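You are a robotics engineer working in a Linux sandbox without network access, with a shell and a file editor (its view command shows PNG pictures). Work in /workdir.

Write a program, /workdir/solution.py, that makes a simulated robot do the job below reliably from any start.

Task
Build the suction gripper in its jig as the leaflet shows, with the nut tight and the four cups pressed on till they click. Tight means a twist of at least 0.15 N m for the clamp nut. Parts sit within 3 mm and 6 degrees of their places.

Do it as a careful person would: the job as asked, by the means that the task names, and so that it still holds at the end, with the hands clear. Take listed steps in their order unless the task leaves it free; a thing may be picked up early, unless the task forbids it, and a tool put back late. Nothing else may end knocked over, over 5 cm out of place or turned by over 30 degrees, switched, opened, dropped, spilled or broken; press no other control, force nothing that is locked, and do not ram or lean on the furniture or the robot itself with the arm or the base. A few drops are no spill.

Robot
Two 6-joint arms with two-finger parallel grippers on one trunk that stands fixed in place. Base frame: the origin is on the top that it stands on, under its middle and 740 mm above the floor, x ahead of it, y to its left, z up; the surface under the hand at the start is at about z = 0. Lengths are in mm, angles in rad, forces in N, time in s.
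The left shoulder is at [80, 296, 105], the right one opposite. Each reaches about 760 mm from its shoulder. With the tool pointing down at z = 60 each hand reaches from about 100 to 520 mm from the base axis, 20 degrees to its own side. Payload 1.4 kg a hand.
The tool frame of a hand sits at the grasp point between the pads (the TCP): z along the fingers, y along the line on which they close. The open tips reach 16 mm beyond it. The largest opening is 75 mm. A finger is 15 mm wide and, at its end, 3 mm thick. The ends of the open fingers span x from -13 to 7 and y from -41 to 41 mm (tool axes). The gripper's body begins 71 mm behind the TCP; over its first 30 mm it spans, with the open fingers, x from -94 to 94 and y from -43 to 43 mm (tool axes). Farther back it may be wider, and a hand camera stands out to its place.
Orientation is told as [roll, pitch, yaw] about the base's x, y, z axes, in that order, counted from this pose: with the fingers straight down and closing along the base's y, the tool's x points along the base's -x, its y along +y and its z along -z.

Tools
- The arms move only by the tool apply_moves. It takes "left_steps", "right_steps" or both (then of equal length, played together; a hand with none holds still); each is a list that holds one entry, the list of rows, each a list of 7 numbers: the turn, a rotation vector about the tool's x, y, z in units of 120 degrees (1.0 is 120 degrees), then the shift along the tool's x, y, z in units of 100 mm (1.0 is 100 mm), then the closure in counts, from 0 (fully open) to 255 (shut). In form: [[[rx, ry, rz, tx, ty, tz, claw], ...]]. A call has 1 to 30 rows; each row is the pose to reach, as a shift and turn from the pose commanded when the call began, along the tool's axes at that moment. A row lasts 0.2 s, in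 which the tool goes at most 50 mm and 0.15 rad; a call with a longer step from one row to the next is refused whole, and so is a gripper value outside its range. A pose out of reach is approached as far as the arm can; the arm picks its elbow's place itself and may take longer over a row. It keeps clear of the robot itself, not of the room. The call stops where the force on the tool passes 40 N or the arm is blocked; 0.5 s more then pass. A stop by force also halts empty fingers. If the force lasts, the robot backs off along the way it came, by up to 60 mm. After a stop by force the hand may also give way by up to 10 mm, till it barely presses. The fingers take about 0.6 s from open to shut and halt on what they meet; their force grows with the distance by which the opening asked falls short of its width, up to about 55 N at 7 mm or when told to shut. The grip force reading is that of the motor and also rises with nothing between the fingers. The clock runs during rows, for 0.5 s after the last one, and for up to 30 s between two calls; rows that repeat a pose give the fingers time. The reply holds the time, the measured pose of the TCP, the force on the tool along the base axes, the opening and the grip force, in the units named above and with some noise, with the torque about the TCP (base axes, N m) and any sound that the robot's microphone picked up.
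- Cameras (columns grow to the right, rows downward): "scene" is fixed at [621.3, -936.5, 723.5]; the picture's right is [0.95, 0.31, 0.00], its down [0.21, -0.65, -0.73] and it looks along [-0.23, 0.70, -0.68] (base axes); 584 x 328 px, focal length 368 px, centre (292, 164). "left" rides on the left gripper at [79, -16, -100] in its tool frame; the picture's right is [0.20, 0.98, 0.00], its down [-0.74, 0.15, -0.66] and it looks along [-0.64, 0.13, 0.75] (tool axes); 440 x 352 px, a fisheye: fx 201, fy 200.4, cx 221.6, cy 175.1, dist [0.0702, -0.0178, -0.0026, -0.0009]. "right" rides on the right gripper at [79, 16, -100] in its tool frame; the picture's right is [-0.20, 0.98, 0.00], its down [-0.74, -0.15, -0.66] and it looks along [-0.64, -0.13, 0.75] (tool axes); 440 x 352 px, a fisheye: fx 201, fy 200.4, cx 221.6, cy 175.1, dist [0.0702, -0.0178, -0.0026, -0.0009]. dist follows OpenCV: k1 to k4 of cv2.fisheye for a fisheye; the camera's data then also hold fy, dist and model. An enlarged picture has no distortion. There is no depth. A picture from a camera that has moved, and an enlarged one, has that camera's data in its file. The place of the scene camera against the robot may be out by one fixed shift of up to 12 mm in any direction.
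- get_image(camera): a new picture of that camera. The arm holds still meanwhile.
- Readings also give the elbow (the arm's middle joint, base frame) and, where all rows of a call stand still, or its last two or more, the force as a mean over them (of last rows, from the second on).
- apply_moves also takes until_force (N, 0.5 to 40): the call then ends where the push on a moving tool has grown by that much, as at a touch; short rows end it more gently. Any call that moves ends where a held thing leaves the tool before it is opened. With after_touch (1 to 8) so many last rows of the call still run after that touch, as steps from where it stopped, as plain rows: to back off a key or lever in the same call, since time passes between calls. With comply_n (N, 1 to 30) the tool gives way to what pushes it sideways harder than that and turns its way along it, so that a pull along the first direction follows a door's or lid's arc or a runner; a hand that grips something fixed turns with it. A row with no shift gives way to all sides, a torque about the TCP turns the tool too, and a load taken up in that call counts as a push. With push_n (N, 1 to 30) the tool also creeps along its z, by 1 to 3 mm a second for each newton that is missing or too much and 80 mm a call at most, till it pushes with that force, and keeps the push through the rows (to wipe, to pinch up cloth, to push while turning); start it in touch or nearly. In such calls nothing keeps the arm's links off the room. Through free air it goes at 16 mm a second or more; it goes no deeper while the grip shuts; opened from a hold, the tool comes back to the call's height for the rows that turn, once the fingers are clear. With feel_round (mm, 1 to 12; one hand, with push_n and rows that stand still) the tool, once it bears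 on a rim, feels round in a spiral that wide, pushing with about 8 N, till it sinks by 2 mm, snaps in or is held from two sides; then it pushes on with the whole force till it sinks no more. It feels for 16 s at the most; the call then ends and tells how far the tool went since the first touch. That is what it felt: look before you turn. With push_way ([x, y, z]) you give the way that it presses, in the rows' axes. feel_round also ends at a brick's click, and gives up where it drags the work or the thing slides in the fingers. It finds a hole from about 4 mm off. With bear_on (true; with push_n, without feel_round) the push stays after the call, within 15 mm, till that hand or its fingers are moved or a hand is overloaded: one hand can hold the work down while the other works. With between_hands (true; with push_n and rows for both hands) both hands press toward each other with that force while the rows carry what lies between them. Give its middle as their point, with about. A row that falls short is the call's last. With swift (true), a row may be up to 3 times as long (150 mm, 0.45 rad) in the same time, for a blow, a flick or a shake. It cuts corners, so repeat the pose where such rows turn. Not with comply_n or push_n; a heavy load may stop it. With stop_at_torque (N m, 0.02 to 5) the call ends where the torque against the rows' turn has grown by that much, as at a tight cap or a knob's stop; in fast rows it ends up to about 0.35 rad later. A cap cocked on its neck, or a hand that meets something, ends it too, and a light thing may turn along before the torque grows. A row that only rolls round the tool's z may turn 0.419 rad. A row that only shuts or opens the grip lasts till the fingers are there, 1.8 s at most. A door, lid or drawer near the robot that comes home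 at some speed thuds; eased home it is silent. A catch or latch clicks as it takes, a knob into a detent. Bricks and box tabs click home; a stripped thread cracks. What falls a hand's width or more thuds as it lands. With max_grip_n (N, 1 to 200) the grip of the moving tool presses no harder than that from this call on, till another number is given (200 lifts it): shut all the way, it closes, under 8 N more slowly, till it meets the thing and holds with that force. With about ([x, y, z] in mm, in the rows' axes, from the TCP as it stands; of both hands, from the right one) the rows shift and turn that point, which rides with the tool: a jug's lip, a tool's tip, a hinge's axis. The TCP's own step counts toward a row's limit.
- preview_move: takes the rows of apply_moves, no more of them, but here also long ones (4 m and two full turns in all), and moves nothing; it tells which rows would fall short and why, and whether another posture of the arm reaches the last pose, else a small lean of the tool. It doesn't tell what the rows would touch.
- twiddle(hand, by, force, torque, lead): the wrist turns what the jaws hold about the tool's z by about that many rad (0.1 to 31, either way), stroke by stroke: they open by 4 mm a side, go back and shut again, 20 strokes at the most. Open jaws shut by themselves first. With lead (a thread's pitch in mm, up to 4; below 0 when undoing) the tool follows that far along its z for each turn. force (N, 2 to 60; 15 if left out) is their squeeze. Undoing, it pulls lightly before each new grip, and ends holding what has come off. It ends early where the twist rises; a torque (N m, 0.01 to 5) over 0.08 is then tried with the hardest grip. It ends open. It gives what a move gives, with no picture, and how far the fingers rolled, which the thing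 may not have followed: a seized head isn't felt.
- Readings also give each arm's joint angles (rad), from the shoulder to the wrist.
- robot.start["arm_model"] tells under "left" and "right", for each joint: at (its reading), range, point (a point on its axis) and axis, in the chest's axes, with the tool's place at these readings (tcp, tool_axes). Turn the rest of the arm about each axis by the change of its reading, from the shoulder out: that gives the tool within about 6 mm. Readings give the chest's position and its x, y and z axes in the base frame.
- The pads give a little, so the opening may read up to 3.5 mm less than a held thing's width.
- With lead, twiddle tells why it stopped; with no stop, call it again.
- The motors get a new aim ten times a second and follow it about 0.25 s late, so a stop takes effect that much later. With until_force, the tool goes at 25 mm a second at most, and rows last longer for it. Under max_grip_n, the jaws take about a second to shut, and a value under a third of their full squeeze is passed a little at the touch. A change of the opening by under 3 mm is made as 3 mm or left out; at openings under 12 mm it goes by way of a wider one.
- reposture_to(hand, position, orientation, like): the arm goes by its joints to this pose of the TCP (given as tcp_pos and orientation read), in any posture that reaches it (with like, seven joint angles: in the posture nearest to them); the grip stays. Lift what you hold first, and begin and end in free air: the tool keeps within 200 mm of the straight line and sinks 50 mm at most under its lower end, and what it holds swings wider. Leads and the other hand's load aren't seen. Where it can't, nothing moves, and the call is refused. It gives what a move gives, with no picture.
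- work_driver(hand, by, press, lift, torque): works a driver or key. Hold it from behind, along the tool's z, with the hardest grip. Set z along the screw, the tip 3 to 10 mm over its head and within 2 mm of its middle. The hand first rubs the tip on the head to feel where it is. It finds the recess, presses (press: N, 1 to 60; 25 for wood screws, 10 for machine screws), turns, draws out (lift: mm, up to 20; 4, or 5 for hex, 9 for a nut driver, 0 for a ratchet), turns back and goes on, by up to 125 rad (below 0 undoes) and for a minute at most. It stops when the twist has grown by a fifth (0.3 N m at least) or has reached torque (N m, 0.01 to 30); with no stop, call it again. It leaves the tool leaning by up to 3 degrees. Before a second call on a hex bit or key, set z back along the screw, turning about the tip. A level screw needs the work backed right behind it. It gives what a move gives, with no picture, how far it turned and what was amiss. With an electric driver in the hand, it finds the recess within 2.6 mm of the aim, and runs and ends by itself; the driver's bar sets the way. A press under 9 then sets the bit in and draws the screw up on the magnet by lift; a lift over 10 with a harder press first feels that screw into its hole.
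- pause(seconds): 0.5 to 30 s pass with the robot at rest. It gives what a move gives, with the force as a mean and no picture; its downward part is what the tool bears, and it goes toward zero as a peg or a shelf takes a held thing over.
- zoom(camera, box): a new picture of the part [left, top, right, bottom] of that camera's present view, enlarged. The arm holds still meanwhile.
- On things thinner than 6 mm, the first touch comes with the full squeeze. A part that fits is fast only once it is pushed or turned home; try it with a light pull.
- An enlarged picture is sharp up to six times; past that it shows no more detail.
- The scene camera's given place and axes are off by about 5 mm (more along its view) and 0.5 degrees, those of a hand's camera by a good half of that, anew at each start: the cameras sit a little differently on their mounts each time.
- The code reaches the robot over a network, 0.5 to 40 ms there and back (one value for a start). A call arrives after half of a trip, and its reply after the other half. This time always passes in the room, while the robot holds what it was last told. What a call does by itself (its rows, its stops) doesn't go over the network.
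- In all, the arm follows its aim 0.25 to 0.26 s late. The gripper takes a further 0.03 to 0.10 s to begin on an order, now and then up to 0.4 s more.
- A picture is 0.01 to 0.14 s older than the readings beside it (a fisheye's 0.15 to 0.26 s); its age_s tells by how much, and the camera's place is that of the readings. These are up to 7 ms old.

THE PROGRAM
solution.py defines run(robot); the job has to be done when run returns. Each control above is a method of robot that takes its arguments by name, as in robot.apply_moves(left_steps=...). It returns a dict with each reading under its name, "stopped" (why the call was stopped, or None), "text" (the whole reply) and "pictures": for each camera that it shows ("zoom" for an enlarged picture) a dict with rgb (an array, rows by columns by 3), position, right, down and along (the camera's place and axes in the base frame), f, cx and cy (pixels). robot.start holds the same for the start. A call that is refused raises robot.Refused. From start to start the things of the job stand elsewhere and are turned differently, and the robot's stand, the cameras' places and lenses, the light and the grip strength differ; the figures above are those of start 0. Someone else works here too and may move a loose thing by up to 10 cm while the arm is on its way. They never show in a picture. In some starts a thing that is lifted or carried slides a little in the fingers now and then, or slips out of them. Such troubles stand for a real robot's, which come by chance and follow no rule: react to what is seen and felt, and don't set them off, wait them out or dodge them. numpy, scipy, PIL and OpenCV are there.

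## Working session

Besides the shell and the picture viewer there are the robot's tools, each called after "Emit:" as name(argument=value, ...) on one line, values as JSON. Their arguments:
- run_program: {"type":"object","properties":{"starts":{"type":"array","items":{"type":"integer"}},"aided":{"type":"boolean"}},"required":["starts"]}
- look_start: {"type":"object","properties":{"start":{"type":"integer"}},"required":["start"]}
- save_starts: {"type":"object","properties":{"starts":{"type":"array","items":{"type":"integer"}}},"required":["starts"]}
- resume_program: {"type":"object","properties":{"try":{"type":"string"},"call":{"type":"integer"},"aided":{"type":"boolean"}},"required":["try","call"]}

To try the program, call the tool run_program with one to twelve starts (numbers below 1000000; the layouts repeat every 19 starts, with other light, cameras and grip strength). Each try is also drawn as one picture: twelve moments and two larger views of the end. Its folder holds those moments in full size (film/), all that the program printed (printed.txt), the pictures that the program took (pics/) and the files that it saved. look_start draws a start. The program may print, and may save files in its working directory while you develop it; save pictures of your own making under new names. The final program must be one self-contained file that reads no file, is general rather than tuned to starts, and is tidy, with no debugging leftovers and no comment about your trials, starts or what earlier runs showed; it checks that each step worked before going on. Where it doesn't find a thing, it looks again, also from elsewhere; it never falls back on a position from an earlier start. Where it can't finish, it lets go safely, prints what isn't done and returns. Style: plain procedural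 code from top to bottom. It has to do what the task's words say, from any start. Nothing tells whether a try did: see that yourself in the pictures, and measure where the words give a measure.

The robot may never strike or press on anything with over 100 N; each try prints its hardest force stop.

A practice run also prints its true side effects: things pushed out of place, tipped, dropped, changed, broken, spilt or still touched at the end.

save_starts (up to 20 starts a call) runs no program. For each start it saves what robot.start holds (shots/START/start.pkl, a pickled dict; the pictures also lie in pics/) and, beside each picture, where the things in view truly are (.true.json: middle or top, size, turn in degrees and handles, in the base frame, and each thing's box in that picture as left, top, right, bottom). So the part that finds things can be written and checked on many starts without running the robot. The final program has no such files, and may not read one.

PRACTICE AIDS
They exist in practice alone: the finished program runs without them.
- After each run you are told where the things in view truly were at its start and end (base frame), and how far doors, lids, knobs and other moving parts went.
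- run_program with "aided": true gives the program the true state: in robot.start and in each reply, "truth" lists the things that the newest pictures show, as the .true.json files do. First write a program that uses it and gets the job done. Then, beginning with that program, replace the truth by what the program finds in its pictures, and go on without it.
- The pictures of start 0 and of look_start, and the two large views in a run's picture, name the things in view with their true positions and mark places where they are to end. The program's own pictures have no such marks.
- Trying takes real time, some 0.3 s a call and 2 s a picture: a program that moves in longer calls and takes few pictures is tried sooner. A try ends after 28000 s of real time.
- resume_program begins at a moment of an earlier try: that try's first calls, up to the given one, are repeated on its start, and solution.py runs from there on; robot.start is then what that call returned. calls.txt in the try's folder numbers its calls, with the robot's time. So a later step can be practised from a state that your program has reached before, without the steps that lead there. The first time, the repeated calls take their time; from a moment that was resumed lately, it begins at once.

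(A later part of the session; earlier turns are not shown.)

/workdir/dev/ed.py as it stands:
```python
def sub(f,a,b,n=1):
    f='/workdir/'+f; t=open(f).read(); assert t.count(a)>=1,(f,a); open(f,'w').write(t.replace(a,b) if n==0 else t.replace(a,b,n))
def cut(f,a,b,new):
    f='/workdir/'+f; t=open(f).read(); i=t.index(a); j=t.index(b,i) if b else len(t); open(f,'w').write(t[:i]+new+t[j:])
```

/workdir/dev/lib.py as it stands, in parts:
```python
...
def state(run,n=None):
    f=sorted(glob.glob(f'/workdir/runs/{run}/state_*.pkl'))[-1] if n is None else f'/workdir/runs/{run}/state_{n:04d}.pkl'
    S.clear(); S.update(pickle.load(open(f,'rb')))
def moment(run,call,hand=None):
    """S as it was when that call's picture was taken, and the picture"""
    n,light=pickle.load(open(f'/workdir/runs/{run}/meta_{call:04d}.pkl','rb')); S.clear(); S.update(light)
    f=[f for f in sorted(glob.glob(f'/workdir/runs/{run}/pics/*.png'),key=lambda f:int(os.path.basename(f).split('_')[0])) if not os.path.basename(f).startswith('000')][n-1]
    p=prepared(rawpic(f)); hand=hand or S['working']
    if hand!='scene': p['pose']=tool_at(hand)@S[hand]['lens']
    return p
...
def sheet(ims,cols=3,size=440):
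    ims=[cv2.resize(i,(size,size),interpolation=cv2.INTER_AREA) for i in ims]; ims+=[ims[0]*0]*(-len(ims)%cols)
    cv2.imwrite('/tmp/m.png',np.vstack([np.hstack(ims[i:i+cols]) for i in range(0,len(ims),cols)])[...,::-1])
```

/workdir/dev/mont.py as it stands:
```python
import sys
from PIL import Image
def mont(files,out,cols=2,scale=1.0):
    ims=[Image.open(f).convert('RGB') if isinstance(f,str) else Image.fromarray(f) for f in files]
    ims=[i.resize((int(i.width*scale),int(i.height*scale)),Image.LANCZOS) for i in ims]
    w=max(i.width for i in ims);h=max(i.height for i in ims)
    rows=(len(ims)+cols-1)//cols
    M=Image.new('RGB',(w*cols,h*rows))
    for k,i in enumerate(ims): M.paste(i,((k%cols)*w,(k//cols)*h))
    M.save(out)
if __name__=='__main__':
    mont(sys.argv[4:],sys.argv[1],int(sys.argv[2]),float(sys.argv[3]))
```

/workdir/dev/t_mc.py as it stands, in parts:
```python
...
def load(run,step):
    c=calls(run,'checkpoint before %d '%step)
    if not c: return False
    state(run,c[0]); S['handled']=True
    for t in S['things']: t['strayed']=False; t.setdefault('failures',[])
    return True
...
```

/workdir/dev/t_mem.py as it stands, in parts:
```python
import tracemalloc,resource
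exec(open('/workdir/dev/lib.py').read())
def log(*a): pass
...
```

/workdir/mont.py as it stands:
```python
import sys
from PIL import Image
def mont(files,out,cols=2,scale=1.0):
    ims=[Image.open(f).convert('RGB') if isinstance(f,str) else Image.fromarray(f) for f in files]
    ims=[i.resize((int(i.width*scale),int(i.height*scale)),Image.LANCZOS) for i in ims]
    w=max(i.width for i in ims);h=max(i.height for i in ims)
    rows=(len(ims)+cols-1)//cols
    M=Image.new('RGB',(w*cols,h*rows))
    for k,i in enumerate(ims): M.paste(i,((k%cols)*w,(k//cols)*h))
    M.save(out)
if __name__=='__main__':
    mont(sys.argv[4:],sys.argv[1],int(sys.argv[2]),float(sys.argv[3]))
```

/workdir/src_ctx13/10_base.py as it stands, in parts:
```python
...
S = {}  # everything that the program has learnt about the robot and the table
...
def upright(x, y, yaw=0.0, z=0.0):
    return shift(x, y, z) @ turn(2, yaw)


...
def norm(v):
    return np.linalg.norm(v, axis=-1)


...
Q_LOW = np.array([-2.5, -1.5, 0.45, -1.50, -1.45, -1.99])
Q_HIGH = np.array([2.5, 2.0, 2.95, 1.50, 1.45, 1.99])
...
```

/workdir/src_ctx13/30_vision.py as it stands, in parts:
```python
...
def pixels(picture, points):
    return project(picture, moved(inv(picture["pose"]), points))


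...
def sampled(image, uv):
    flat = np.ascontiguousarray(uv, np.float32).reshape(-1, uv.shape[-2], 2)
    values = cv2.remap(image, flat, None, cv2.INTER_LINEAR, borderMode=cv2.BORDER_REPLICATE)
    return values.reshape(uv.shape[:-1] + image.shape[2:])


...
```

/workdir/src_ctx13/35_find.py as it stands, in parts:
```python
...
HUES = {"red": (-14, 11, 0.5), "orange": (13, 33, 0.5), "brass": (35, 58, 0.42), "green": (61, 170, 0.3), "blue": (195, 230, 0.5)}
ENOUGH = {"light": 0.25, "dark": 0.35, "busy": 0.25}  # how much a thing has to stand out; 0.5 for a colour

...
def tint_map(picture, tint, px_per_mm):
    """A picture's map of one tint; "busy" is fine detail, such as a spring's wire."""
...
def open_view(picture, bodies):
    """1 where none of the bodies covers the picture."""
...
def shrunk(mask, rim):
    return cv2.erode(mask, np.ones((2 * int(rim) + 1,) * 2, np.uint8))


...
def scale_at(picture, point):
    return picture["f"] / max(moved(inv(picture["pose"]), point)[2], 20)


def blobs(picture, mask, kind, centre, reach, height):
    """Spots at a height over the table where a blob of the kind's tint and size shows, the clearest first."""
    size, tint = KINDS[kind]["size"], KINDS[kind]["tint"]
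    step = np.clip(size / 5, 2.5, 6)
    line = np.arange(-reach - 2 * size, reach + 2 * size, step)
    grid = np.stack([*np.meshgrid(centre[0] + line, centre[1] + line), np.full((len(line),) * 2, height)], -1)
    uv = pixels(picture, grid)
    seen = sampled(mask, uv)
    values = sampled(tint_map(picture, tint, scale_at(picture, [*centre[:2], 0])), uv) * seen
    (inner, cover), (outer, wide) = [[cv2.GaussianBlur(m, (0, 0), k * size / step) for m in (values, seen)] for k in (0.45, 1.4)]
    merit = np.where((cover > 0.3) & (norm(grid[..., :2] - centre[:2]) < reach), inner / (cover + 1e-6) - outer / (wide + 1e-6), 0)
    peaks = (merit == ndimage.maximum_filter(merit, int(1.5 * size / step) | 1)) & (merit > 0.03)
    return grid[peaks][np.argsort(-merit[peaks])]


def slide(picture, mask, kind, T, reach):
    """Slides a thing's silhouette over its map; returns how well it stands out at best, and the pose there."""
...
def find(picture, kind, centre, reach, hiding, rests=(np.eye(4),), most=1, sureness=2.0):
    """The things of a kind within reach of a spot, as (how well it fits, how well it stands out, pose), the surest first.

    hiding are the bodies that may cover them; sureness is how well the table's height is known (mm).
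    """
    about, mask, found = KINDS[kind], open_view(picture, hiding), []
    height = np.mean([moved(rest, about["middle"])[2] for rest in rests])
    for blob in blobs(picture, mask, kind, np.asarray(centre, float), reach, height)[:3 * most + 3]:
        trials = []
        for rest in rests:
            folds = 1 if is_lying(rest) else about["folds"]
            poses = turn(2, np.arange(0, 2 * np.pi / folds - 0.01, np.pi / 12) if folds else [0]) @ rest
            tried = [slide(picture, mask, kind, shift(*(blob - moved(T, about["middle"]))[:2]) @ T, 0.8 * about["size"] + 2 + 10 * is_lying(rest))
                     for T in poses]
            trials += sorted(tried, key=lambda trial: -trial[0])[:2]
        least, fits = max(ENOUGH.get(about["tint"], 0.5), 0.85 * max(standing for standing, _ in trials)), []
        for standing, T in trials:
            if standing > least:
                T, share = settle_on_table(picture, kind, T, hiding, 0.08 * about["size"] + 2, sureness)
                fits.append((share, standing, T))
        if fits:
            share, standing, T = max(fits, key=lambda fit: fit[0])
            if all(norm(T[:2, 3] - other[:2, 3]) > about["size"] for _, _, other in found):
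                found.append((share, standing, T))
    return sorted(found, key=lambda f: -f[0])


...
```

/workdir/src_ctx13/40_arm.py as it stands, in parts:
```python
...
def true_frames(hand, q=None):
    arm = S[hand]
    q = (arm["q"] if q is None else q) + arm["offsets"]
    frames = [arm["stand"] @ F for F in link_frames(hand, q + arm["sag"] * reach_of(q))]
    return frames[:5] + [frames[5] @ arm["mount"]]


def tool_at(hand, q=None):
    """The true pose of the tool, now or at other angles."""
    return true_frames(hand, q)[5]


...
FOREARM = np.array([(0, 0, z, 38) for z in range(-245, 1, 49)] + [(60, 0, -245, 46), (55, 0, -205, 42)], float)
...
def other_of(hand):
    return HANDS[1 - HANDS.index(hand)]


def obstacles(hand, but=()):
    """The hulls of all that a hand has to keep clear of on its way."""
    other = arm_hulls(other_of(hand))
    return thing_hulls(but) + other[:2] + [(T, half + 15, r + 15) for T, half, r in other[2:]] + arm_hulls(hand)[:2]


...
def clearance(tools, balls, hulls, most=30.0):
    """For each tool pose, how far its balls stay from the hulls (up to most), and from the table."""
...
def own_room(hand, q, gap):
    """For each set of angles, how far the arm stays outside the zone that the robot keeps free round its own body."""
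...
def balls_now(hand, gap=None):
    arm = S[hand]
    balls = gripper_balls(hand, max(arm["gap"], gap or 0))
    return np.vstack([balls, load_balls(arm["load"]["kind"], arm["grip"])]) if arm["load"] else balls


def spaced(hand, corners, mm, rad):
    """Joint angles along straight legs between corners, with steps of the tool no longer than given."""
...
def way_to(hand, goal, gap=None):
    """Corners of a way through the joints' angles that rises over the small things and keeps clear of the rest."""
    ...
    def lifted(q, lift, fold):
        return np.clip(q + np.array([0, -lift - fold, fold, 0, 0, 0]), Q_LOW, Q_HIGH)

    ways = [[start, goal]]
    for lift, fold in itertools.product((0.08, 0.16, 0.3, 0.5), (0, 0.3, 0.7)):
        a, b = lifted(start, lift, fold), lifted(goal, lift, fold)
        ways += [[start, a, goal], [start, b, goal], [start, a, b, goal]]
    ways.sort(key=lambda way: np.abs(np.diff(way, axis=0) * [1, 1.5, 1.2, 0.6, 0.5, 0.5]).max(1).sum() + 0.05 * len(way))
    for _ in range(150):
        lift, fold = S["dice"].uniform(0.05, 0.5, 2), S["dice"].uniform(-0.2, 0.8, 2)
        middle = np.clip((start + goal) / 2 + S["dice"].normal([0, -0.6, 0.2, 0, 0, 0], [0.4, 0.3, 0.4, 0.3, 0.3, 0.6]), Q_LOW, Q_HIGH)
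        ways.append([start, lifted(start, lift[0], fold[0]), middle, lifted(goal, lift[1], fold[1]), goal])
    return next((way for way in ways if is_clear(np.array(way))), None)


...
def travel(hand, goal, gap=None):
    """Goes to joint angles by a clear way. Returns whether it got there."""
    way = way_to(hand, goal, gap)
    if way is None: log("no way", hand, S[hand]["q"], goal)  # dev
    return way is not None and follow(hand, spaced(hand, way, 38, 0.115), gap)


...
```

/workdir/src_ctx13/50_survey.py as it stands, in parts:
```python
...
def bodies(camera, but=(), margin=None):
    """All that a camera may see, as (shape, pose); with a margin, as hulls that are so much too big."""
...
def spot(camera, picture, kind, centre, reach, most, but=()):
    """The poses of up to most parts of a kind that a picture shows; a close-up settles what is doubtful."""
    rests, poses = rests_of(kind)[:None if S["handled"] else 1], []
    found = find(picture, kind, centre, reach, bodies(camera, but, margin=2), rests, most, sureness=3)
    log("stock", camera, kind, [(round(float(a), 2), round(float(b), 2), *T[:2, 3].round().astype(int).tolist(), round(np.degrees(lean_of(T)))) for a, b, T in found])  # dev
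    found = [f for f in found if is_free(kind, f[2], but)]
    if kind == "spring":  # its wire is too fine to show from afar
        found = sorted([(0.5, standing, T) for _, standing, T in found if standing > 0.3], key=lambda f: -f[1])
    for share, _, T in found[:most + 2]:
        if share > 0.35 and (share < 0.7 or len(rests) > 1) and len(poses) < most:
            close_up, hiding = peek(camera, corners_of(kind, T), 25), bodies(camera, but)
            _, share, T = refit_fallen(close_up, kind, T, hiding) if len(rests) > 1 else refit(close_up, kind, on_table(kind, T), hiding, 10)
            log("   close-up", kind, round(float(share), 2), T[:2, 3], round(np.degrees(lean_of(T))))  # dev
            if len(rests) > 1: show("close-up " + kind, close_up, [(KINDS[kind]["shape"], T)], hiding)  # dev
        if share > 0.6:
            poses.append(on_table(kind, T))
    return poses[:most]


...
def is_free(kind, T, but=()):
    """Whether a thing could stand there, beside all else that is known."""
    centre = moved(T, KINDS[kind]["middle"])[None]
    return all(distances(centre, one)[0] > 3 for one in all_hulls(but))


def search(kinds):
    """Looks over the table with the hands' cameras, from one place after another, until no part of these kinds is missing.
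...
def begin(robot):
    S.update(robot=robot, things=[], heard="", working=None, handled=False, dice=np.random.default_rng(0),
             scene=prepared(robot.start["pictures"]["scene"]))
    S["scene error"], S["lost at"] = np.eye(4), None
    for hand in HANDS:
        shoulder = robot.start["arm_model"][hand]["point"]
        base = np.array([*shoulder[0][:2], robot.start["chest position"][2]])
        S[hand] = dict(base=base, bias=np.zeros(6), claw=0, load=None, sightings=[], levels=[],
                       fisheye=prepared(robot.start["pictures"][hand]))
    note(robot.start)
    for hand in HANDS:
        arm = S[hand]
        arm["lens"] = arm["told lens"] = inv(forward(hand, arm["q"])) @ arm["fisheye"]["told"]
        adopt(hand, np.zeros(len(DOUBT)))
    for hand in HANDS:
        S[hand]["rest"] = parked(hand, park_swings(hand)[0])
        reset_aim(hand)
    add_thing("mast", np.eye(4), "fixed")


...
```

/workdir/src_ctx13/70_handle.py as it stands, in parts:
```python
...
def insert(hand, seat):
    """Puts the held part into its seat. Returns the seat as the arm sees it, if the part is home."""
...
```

View /tmp/m.png

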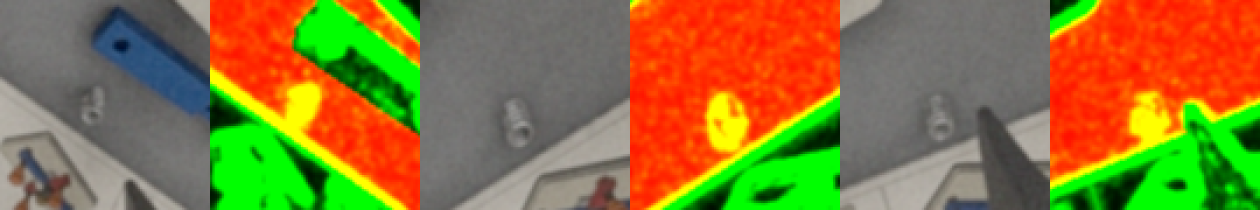

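```bash
cd /workdir && cat > /tmp/a.py <<'EOF'
exec(open('/workdir/dev/lib.py').read())
run='048_start245'; ims=[]
P=upright(415,-3)
for c,cen in ((96,(420,-47)),(629,(424,-31)),(662,(341,-4))):
    p=moment(run,c,'right')
    hid=bodies('right',margin=2); mask=open_view(p,hid)
    px=scale_at(p,[415,-3,12]); B=blobs(p,mask,'spring',np.array(cen,float),260,12)
    k=norm(B[:,:2]-[415,-3]).argmin(); print(c,len(B),'rank',k,B[k], [round(float(slide(p,mask,'spring',upright(*b[:2]),8.4)[0]),2) for b in B[:14]], slide(p,mask,'spring',upright(*B[k,:2]),8.4)[0])
    t=tint_map(p,'busy',px); print(' busy at', sampled(t,pixels(p,B[k][None]+[[0,0,0],[2,0,0],[-2,0,0],[0,2,0],[0,-2,0]])), np.median(t))
    im=np.uint8(np.dstack([mask*90,t*255,mask*0]))
    for i,b in enumerate(B[:14]): cv2.putText(im,str(i),tuple(pixels(p,b).astype(int)),0,.4,(255,255,255))
    ims.append(im)
sheet(ims,3,420)
EOF
python3 /tmp/a.py
```

```text
96 99 rank 16 [421.5 -18.   12. ] [0.07, 0.23, -1.0, 0.02, 0.09, 0.09, 0.09, 0.02, 0.05, 0.07, 0.03, 0.02, 0.07, 0.04] 0.3052132
 busy at [1. 1. 1. 1. 1.] 0.25821072
629 82 rank 5 [415.5 -12.   12. ] [0.04, 0.09, 0.01, 0.05, 0.05, 0.27, 0.07, 0.13, 0.07, 0.09, 0.1, 0.07, 0.05, 0.09] 0.27359116
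 busy at [1. 1. 1. 1. 1.] 0.27155498
662 89 rank 32 [412.5 -10.   12. ] [0.15, 0.13, 0.16, 0.2, 0.12, 0.17, 0.06, 0.05, 0.05, 0.04, 0.1, 0.12, 0.06, 0.14] 0.24240172
 busy at [1.   0.92 1.   0.98 1.  ] 0.20206848
```

View /tmp/m.png

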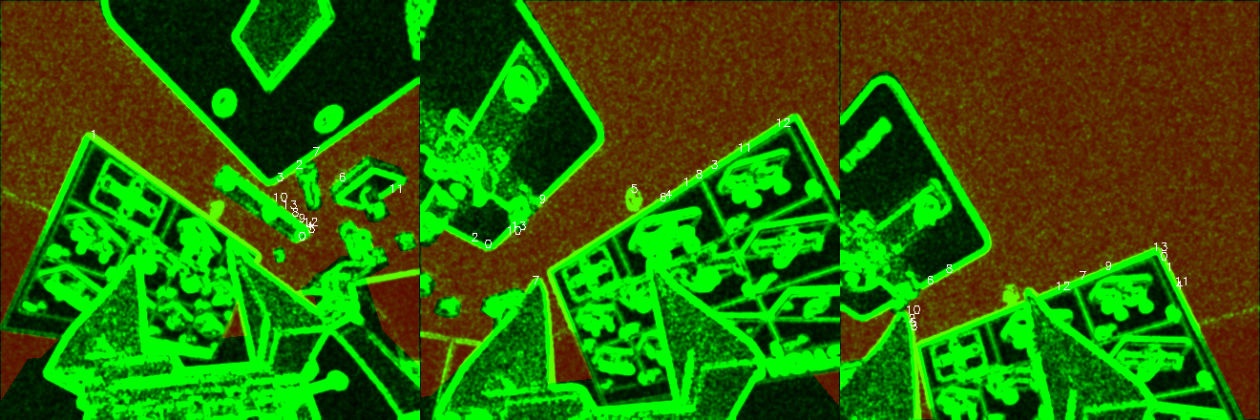

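```bash
cd /workdir && cat > dev/t_springs.py <<'EOF'
exec(open('/workdir/dev/lib.py').read())
from multiprocessing import Pool
log=lambda *a:None
def cases():
    out=[]
    for d in sorted(glob.glob('/workdir/runs/048_*')+glob.glob('/workdir/runs/046_*')):
        run=os.path.basename(d); L=open(d+'/log.txt').read().splitlines()
        first=[l for l in L if 'checkpoint before 0' in l]
        if not first: continue
        n=int(first[0].split('#')[1].split()[0])
        S_=pickle.load(open(f'{d}/state_{n:04d}.pkl','rb'))
        springs=[t['pose'][:2,3] for t in S_['things'] if t['kind']=='spring']
        if run=='048_start245': springs.append(np.array([415,-8.]))
        k=0
        for l in L:
            m=re.search(r'#(\d+) search (\w+) \[(.*?)\]',l)
            if m and int(m[1])<=n and k<14: out.append((run,int(m[1]),m[2],np.array(m[3].split(),float)[:2],springs)); k+=1
    return out
def one(c):
    run,call,hand,cen,springs=c
    p=moment(run,call,hand); S['things']=[t for t in S['things'] if t['kind']!='spring']
    hid=bodies(hand,margin=2); mask=open_view(p,hid); t=time.time()
    want=[s for s in springs if norm(s-cen)<250 and sampled(mask,pixels(p,np.array([[*s,0],[*s,12],[*s,24]]))).min()>0.9]
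    F=[f for f in find(p,'spring',cen,260,hid,most=max(len(want),1),sureness=3) if is_free('spring',f[2])]
    hit=[min(((norm(T[:2,3]-s),a,b) for a,b,T in F),default=(99,0,0)) for s in want]
    false=[(a,b) for a,b,T in F if min(norm(T[:2,3]-s) for s in springs)>25]
    return [(run,call,scale_at(p,[*s,12]),*h) for s,h in zip(want,hit)],false,time.time()-t
if __name__=='__main__':
    C=cases(); R=Pool(2).map(one,C); H=[h for r in R for h in r[0]]; F=np.array([f for r in R for f in r[1]]).reshape(-1,2)
    A=np.array([h[2:] for h in H]); ok=A[:,1]<25
    print(len(C),'pictures',len(H),'springs; found',ok.sum(),'standing>.3',(ok&(A[:,3]>.3)).sum(),'or share>.6',(ok&((A[:,3]>.3)|(A[:,2]>.6))).sum(),'time',np.mean([r[2] for r in R]).round(2))
    print('true share pct',np.percentile(A[ok,2],[2,10,50]),'standing',np.percentile(A[ok,3],[2,10,50]))
    print('false',len(F),'standing>.3',(F[:,1]>.3).sum(),'share>.6',(F[:,0]>.6).sum(),'share>.7',(F[:,0]>.7).sum())
    print('missed',[(h[0][-3:],h[1],round(h[2],2)) for h in H if h[3]>=25][:25])
EOF
python3 dev/t_springs.py
```

```text
187 pictures 183 springs; found 109 standing>.3 92 or share>.6 109 time 0.29
true share pct [0.53 0.71 0.94] standing [0.27 0.29 0.34]
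false 108 standing>.3 44 share>.6 8 share>.7 2
missed [('226', 88, np.float64(0.79)), ('227', 73, np.float64(0.41)), ('227', 80, np.float64(0.58)), ('227', 82, np.float64(0.7)), ('227', 82, np.float64(0.92)), ('228', 73, np.float64(0.44)), ('228', 88, np.float64(0.69)), ('228', 93, np.float64(0.57)), ('229', 72, np.float64(0.52)), ('229', 77, np.float64(0.69)), ('229', 83, np.float64(0.79)), ('229', 85, np.float64(0.75)), ('229', 98, np.float64(0.53)), ('230', 71, np.float64(0.38)), ('230', 71, np.float64(0.68)), ('230', 71, np.float64(0.47)), ('231', 76, np.float64(0.46)), ('231', 91, np.float64(0.77)), ('231', 91, np.float64(0.71)), ('235', 73, np.float64(0.41)), ('235', 81, np.float64(0.64)), ('235', 81, np.float64(0.66)), ('237', 109, np.float64(0.46)), ('240', 69, np.float64(0.58)), ('240', 69, np.float64(0.41))]
```

```bash
cd /workdir && python3 - <<'EOF'
import sys; sys.path.insert(0,'/workdir/dev')
from ed import *
f='src/35_find.py'
sub(f,'''    seen = sampled(mask, uv)
    values = sampled(tint_map(picture, tint, scale_at(picture, [*centre[:2], 0])), uv) * seen
''','''    scale = scale_at(picture, [*centre[:2], 0])
    seen = sampled(shrunk(mask, (3 + 2.5 * scale) * (tint == "busy")), uv)  # the edges of other things are busy too
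    values = sampled(tint_map(picture, tint, scale), uv) * seen
''')
EOF
python3 dev/t_springs.py | head -3
sed -i 's/"busy": 0.25}/"busy": 0.17}/' src/35_find.py; python3 dev/t_springs.py | head -3
sed -i 's/\[:3 \* most + 3\]:/[:3 * most + (17 if kind == "spring" else 3)]:/' src/35_find.py; python3 dev/t_springs.py
```

```text
187 pictures 183 springs; found 175 standing>.3 138 or share>.6 172 time 0.52
true share pct [0.53 0.67 0.91] standing [0.26 0.28 0.33]
false 298 standing>.3 168 share>.6 16 share>.7 7
187 pictures 183 springs; found 178 standing>.3 136 or share>.6 174 time 0.76
true share pct [0.52 0.67 0.9 ] standing [0.23 0.28 0.33]
false 639 standing>.3 168 share>.6 23 share>.7 8
187 pictures 183 springs; found 183 standing>.3 136 or share>.6 178 time 1.56
true share pct [0.52 0.67 0.9 ] standing [0.23 0.27 0.33]
false 1397 standing>.3 293 share>.6 39 share>.7 9
missed []
```

```bash
cd /workdir && cat runs/04[3-8]_*/log.txt | grep "close-up spring" | awk '{print int($6*20)/20}' | sort -n | uniq -c | awk '{printf "%s:%s ",$2,$1}'; echo; grep -h "close-up spring 0.[67]" runs/04[3-8]_*/log.txt | awk '{$1=$2="";print}' | head -20; cat runs/04[3-8]_*/log.txt | grep "relocate spring" | awk '{print int($7*10)/10}' | sort -n | uniq -c | awk '{printf "%s:%s ",$2,$1}'
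```

```text
0:4 0.1:1 0.15:10 0.2:15 0.25:23 0.3:13 0.35:20 0.4:9 0.45:13 0.5:9 0.55:4 0.65:4 0.7:4 0.75:3 0.8:4 0.85:10 0.9:17 0.95:17 1:25 1.05:29 1.1:22 1.15:16 1.2:10 1.25:10 1.3:2 1.35:1 1.4:1 
  #22 close-up spring 0.76 [233.55 15.95] 0
  #24 close-up spring 0.7 [455.9 524.51] 0
  #21 close-up spring 0.66 [198.33 -22.04] 0
  #22 close-up spring 0.79 [339.36 59.95] 0
  #22 close-up spring 0.72 [ 6.07 72.93] 0
  #22 close-up spring 0.69 [109.19 -75.64] 0
  #632 close-up spring 0.66 [ 110.47 -136.53] 90
  #18 close-up spring 0.69 [-19.39 82.99] 0
  #19 close-up spring 0.77 [ 122.51 -147.96] 0
  #16 close-up spring 0.7 [362.16 286.99] 0
  #17 close-up spring 0.72 [269.66 233.74] 0
0.1:4 0.2:5 0.4:3 0.5:5 0.6:18 0.7:28 0.8:92 0.9:155 1:171 1.1:217 1.2:53 1.3:5 1.4:2 
```

```bash
cd /workdir && python3 - <<'EOF'
import sys; sys.path.insert(0,'/workdir/dev')
from ed import *
f='src/35_find.py'
sub(f,'"busy": 0.17}','"busy": 0.2}')
sub(f,'(17 if kind == "spring" else 3)','(12 if kind == "spring" else 3)')
sub('src/50_survey.py','''    if kind == "spring":  # its wire is too fine to show from afar
        found = sorted([(0.5, standing, T) for _, standing, T in found if standing > 0.3], key=lambda f: -f[1])
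''','''    if kind == "spring":  # its wire is too fine to be sure of from afar
        found = [(0.5, standing, T) for share, standing, T in sorted(found, key=lambda f: -f[0] - f[1]) if share + standing > 0.82]
''')
sub('dev/t_springs.py',"    print('missed'","    print('sum>.82 true',(ok&(A[:,2]+A[:,3]>.82)).sum(),'false',(F.sum(1)>.82).sum())\n    print('missed'")
EOF
python3 dev/t_springs.py; source dev/f.sh; R=048; f 248 620 660 170 | head -40
```

```text
187 pictures 183 springs; found 182 standing>.3 136 or share>.6 177 time 1.17
true share pct [0.52 0.67 0.89] standing [0.23 0.27 0.33]
false 932 standing>.3 268 share>.6 34 share>.7 8
sum>.82 true 176 false 87
missed [('243', 79, np.float64(0.5))]
#620 settle [1.1, 0.4] [2.26 3.69 -1.63 4.03 4.6 0.55]
#621 in hand 0.76 [0.08 0.05 0.03 -0.08 0.02 -0.01] 919
#621 miss 0.42
#621 hover [0.14 -0.11 39.44 7.45 -20.74 -1.51] [0. -0.9 -0.7]
#622 sunk [-0.43 -0.31 30.25 -3.3 6.86 -1.27] [-0.2 -1.2 0.8]
#623 wiggled [0.05 -0.19 25.32 -7.42 16.57 -0.4 ] [-1.7 -1. 1.4]
#624 down [1.14 0.33 -1.17 1.15 -0.8 -1.91] [2.1 2.8 3.2]
#628 inspect spring 0.76 [0.45 -0.26 -0.95 -3.31 -1.86 -1.4 ]
#628 plan spring [-18.99 83.07] right cost 2.3 tilt 0 to None
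#628 no way right [0.93 0.43 1.37 1.3 0.01 0.09] [1.71 0.61 1.05 1.43 0.01 0.76]
#628 plan spring [-18.99 83.07] right cost 2.9 tilt 0 to None
#628 no way right [0.93 0.43 1.37 1.3 0.01 0.09] [1.71 0.61 1.05 1.43 0.01 0.76]
#628 plan spring [-18.99 83.07] right cost 4.5 tilt 0 to None
#632 measure spring 0.81 [0.7 -0.02 -0.07] z -0.07 0
#635 measure spring 0.71 [0.28 -0.56 -0.25] z -0.25 0
#635 second [0.2 0.89 -0.18 0. ]
#637 settle [0.3] [2.6 2.65 0.03 1.9 4.29 1.01]
#639 closed 14.4 [0.55 0.3 0.51 0.27 -1.11 -1.17] [0.68 -0. 0.61 0. -1. -1.2 ]
#640 no way right [1.71 0.6 1.23 1.24 0.01 0.76] [0.63 0.18 1.58 1.35 0.02 0.05]
#640 UNLOAD spring 14.4
#641 no way right [1.7 0.61 1.03 1.43 0.01 0.76] [0.19 0.06 1.93 1.13 0.02 -0.03]
#641 no way right [1.7 0.61 1.03 1.43 0.01 0.76] [1.15 0.85 0.76 1.49 0.01 1.19]
#643 in hand 0.72 [0.1 -0.02 0.07 0.05 0.15 0. ] 714
#645 put [1.24 -0.12 -2.06 3.86 -3.6 5.12]
#648 plan spring [278.95 115.43] right cost 3.5 tilt 12 to None
#652 measure spring 0.61 [0.04 -0.25 -0.16] z -0.16 0
#655 measure spring 0.57 [-0.28 0.28 -0.16] z -0.16 0
#655 second [-0.55 0.47 0.16 0. ]
#657 settle [1.1] [3.75 -1.46 0.03 -1.88 6.82 2.3 ]
#658 closed 14.5 [0.07 -0.99 0.61 2.69 3.39 -0.57] [-0.18 -0. 0.8 -0.08 5.51 -0.37]
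```

```bash
cd /workdir && cat > /tmp/a.py <<'EOF'
exec(open('/workdir/dev/lib.py').read())
cases=[]
for d in sorted(glob.glob('/workdir/runs/04[5-8]_*')):
    for l in open(d+'/log.txt'):
        m=re.search(r'#(\d+) no way (\w+) \[(.*?)\] \[(.*?)\]',l)
        if m: cases.append((os.path.basename(d),int(m[1]),m[2],np.array(m[3].split(),float),np.array(m[4].split(),float)))
for run,c,hand,a,b in cases:
    ns=[int(f[-8:-4]) for f in glob.glob(f'/workdir/runs/{run}/state_*.pkl')]
    n=[n for n in ns if n<=c]
    if not n: print(run,c,'no state'); continue
    state(run,max(n)); S[hand]['q']=a; t=time.time()
    w=way_to(hand,b,None if S[hand]['load'] else 33); print(run,c,max(n),hand,None if w is None else len(w),round(time.time()-t,1))
EOF
python3 /tmp/a.py; python3 - <<'EOF'
import sys; sys.path.insert(0,'/workdir/dev')
from ed import *
sub('/workdir/src/40_arm.py','''    for _ in range(150):
        lift, fold = S["dice"].uniform(0.05, 0.5, 2), S["dice"].uniform(-0.2, 0.8, 2)
''','''    for _ in range(300):
        lift, fold = S["dice"].uniform(0.05, 0.5, 2), S["dice"].uniform(-0.2, 0.8, 2)
        swing = np.outer(S["dice"].uniform(-0.1, 0.3, 2).clip(0), [np.sign(goal[0] - start[0]), 0, 0, 0, 0, 0])
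''')
sub('/workdir/src/40_arm.py','''ways.append([start, lifted(start, lift[0], fold[0]), middle, lifted(goal, lift[1], fold[1]), goal])''','''ways.append([start, lifted(start + swing[0], lift[0], fold[0]), middle, lifted(goal - swing[1], lift[1], fold[1]), goal])''')
EOF
echo; python3 /tmp/a.py
```

```text
046_start229 534 534 right None 2.8
046_start229 534 534 right None 2.1
046_start229 545 545 right 5 0.5
046_start236 484 477 right None 1.4
046_start236 484 477 right None 1.7
048_start248 628 628 right None 2.2
048_start248 628 628 right None 1.8
048_start248 640 640 right None 1.5
048_start248 641 640 right None 2.2
048_start248 641 640 right 3 0.1

046_start229 534 534 right None 2.3
046_start229 534 534 right None 1.8
046_start229 545 545 right 5 0.5
046_start236 484 477 right None 1.4
046_start236 484 477 right None 1.4
048_start248 628 628 right None 1.6
048_start248 628 628 right None 2.2
048_start248 640 640 right None 1.8
048_start248 641 640 right None 2.2
048_start248 641 640 right 3 0.0Traceback (most recent call last):
  File "<stdin>", line 3, in <module>
  File "/workdir/dev/ed.py", line 2, in sub
    f='/workdir/'+f; t=open(f).read(); assert t.count(a)>=1,(f,a); open(f,'w').write(t.replace(a,b) if n==0 else t.replace(a,b,n))
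                       ~~~~^^^
FileNotFoundError: [Errno 2] No such file or directory: '/workdir//workdir/src/40_arm.py'
```

```bash
cd /workdir && cat > /tmp/b.py <<'EOF'
exec(open('/workdir/dev/lib.py').read())
def diag(run,n,hand,a,b,gap):
    state(run,n); S[hand]['q']=a; balls=balls_now(hand,gap); hulls=obstacles(hand); others=hulls[:-2]
    path=spaced(hand,[a,b],40,0.3); tools=tool_at(hand,path)
    room,low=clearance(tools,balls,hulls)
    print(run,n,'room',room.round(),'\n low',low.round(),'\n own',own_room(hand,path,gap or 14).round(),'\n fore',clearance(true_frames(hand,path)[2],FOREARM,others)[0].round(), '\n', tools[[0,-1],:3,3].round().tolist(), S[other_of(hand)]['q'])
diag('048_start248',640,'right',np.array([1.71,0.6,1.23,1.24,0.01,0.76]),np.array([0.63,0.18,1.58,1.35,0.02,0.05]),None)
for run,n in (('046_start229',534),('046_start236',484)):
    l=[l for l in open(f'/workdir/runs/{run}/log.txt') if 'no way' in l][0]; m=re.search(r'no way (\w+) \[(.*?)\] \[(.*?)\]',l)
    diag(run,{534:534,484:477}[n],m[1],np.array(m[2].split(),float),np.array(m[3].split(),float),33)
EOF
python3 /tmp/b.py
```

```text
048_start248 640 room [ 17.  -8. -18.   1.  29.  30.  30.  30.  27.  28.  30.  30.  30.] 
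 low [ 43.  50.  57.  64.  71.  77.  83.  89.  94.  99. 104. 108. 112.] 
 own [21. -2. -6. 18. 22. 22. 22. 22. 22. 22. 22. 22. 22.] 
 fore [21. 30. 30. 30. 30. 30. 30. 30. 30. 30. 30. 30. 30.] 
 [[-20.0, 87.0, 65.0], [288.0, -137.0, 135.0]] [ 2.2   0.2   1.25  1.45 -0.    0.  ]
046_start229 534 room [ 11.  11.  30.  30.  30.  30.   8. -12.  -9.  14.] 
 low [83. 84. 85. 86. 87. 88. 88. 89. 89. 90.] 
 own [22. 22. 22. 22. 22. 22. 22.  0. -3. 18.] 
 fore [30. 30. 30. 30. 30. 30. 30. 30. 30. 27.] 
 [[273.0, -36.0, 99.0], [-13.0, 73.0, 106.0]] [2.2  0.2  1.25 1.45 0.   0.  ]
046_start236 477 room [ 10.   5. -10. -21. -13.] 
 low [86. 85. 85. 86. 88.] 
 own [20. 19.  4. -6. -1.] 
 fore [28. 30. 30. 30. 30.] 
 [[8.0, 71.0, 102.0], [18.0, 87.0, 106.0]] [ 2.2   0.2   1.25  1.45 -0.   -0.  ]
```

```bash
cd /workdir && python3 - <<'EOF'
import sys; sys.path.insert(0,'/workdir/dev')
from ed import *
f='src/40_arm.py'
cut(f,"    for _ in range(150):\n        lift, fold","    return next((way for way in ways if is_clear","""    came = S[hand]["way"][::-1]
    ways += [[start, *came[:k], goal] for k in range(2, len(came) + 1)]
    for spread in np.linspace(0, 1, 400):
        a, b = (lifted(q + S["dice"].normal(0, spread * np.array([0.1, 0, 0.2, 0.2, 0.3, 1])), *S["dice"].uniform([0.05, -0.3], [0.5, 0.8]))
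                for q in (start, goal))
        middle = np.clip((a + b) / 2 + S["dice"].normal([0, -0.2, 0, 0, 0, 0], [0.4, 0.3, 0.4, 0.3, 0.3, 0.6]), Q_LOW, Q_HIGH)
        ways += [[start, a, goal], [start, b, goal], [start, a, middle, b, goal]]
""")
sub(f,'''    if way is None: log("no way", hand, S[hand]["q"], goal)  # dev
''','''    if way is None: log("no way", hand, S[hand]["q"], goal)  # dev
    S[hand]["way"] = way or S[hand]["way"]
''')
sub('src/50_survey.py',"sightings=[], levels=[],","sightings=[], levels=[], way=[],")
EOF
sed -n '/^def way_to/,/^# ---/p' src/40_arm.py | tail -20; sed -i "s/S\[hand\]\['q'\]=a; t=/S[hand]['q']=a; S[hand]['way']=[]; t=/" /tmp/a.py; python3 /tmp/a.py
```

```text
    def lifted(q, lift, fold):
        return np.clip(q + np.array([0, -lift - fold, fold, 0, 0, 0]), Q_LOW, Q_HIGH)

    ways = [[start, goal]]
    for lift, fold in itertools.product((0.08, 0.16, 0.3, 0.5), (0, 0.3, 0.7)):
        a, b = lifted(start, lift, fold), lifted(goal, lift, fold)
        ways += [[start, a, goal], [start, b, goal], [start, a, b, goal]]
    ways.sort(key=lambda way: np.abs(np.diff(way, axis=0) * [1, 1.5, 1.2, 0.6, 0.5, 0.5]).max(1).sum() + 0.05 * len(way))
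    came = S[hand]["way"][::-1]
    ways += [[start, *came[:k], goal] for k in range(2, len(came) + 1)]
    for spread in np.linspace(0, 1, 400):
        a, b = (lifted(q + S["dice"].normal(0, spread * np.array([0.1, 0, 0.2, 0.2, 0.3, 1])), *S["dice"].uniform([0.05, -0.3], [0.5, 0.8]))
                for q in (start, goal))
        middle = np.clip((a + b) / 2 + S["dice"].normal([0, -0.2, 0, 0, 0, 0], [0.4, 0.3, 0.4, 0.3, 0.3, 0.6]), Q_LOW, Q_HIGH)
        ways += [[start, a, goal], [start, b, goal], [start, a, middle, b, goal]]
    return next((way for way in ways if is_clear(np.array(way))), None)


# ------------------------------------------------------------------- moving
046_start229 534 534 right 5 5.0
046_start229 534 534 right 5 5.0
046_start229 545 545 right 3 0.5
046_start236 484 477 right 3 0.8
046_start236 484 477 right 5 1.6
048_start248 628 628 right 5 6.7
048_start248 628 628 right 5 6.9
048_start248 640 640 right 3 2.4
048_start248 641 640 right 5 12.3
048_start248 641 640 right 3 0.1
```

```bash
cd /workdir && python3 - <<'EOF'
import glob,re,os
seen=set()
for d in sorted(glob.glob('runs/0[34]*_start*')):
    if not os.path.exists(d+'/log.txt'): continue
    L=open(d+'/log.txt').read().splitlines(); st=d.split('start')[1]
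    if any(' DROP ' in l for l in L): continue
    for i,l in enumerate(L):
        if 'left the tool' in l:
            pl=[x for x in L[:i] if ' plan ' in x]; cl=[x for x in L[:i] if ' closed ' in x]
            if not pl or not cl: continue
            after=[x for x in L[i:i+60] if 'FORGET' in x or ' add ' in x or 'NOT HELD' in x][:2]
            ncl=len(cl)
            print(d[5:],'grab',ncl,'dt',int(l.split()[1])-int(cl[-1].split()[1]),re.sub(r'\s+',' ',' '.join(pl[-1].split()[4:8]))[:30],'|',[re.sub(r'\s+',' ',' '.join(x.split()[3:]))[:42] for x in after])
EOF
```

```text
040_start197 grab 7 dt 4 long arm [355.02 44.81] | ['FORGET long arm [376.59 15.56 190.19]', 'add long arm [373.43 42.73 0. ] 122.246915']
043_start220 grab 6 dt 2 long arm [380.57 -24.11] | ['NOT HELD 0.0']
043_start220 grab 10 dt 5 ejector [ 661.38 -381.96] | ['FORGET ejector [ 597.97 -164.55 170.37]', 'add ejector [ 651.9 -257.81 0. ] 72.337031']
043_start221 grab 1 dt 4 hub [373.69 91.1 ] | ['FORGET hub [328.7 19.22 222.78]', 'add hub [357.66 51.39 0. ] 30.215250324113']
043_start221 grab 7 dt 1 long arm [227.66 107.54] | ['NOT HELD 0.0']
046_start235 grab 7 dt 4 short arm [ 581.03 | ['FORGET short arm [ 444.99 -202.81 178.71]', 'add short arm [ 528.27 -196.09 0. ] 100.14']
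046_start237 grab 2 dt 3 stem [348.32 11.79] right | ['FORGET stem [408.22 -96.45 175.87]']
046_start240 grab 19 dt 70 cup [ 739.65 -316.94] | ['NOT HELD 5.9']
048_start240 grab 1 dt 4 hub [374.93 79.15] right | ['FORGET hub [329.8 6.66 220.31]', 'add hub [355.97 66.78 0. ] 28.976534310489']
048_start244 grab 1 dt 1 hub [189.09 -20.72] right | ['NOT HELD 0.0']
048_start244 grab 12 dt 2 nut [155.64 -17.41] right | ['NOT HELD 0.0']
048_start245 grab 7 dt 1 short arm [ 357.54 | ['NOT HELD 0.0']
```

```bash
cd /workdir && python3 dev/mont.py /tmp/m.png 4 0.7 $(for s in 240 241 243 245 247 249 250; do ls runs/048_start$s/v*inspect_hub.jpg | head -1; done) $(ls runs/046_start235/v02[5-9]*short_arm.jpg | head -1)
```

```text
(no output)
```

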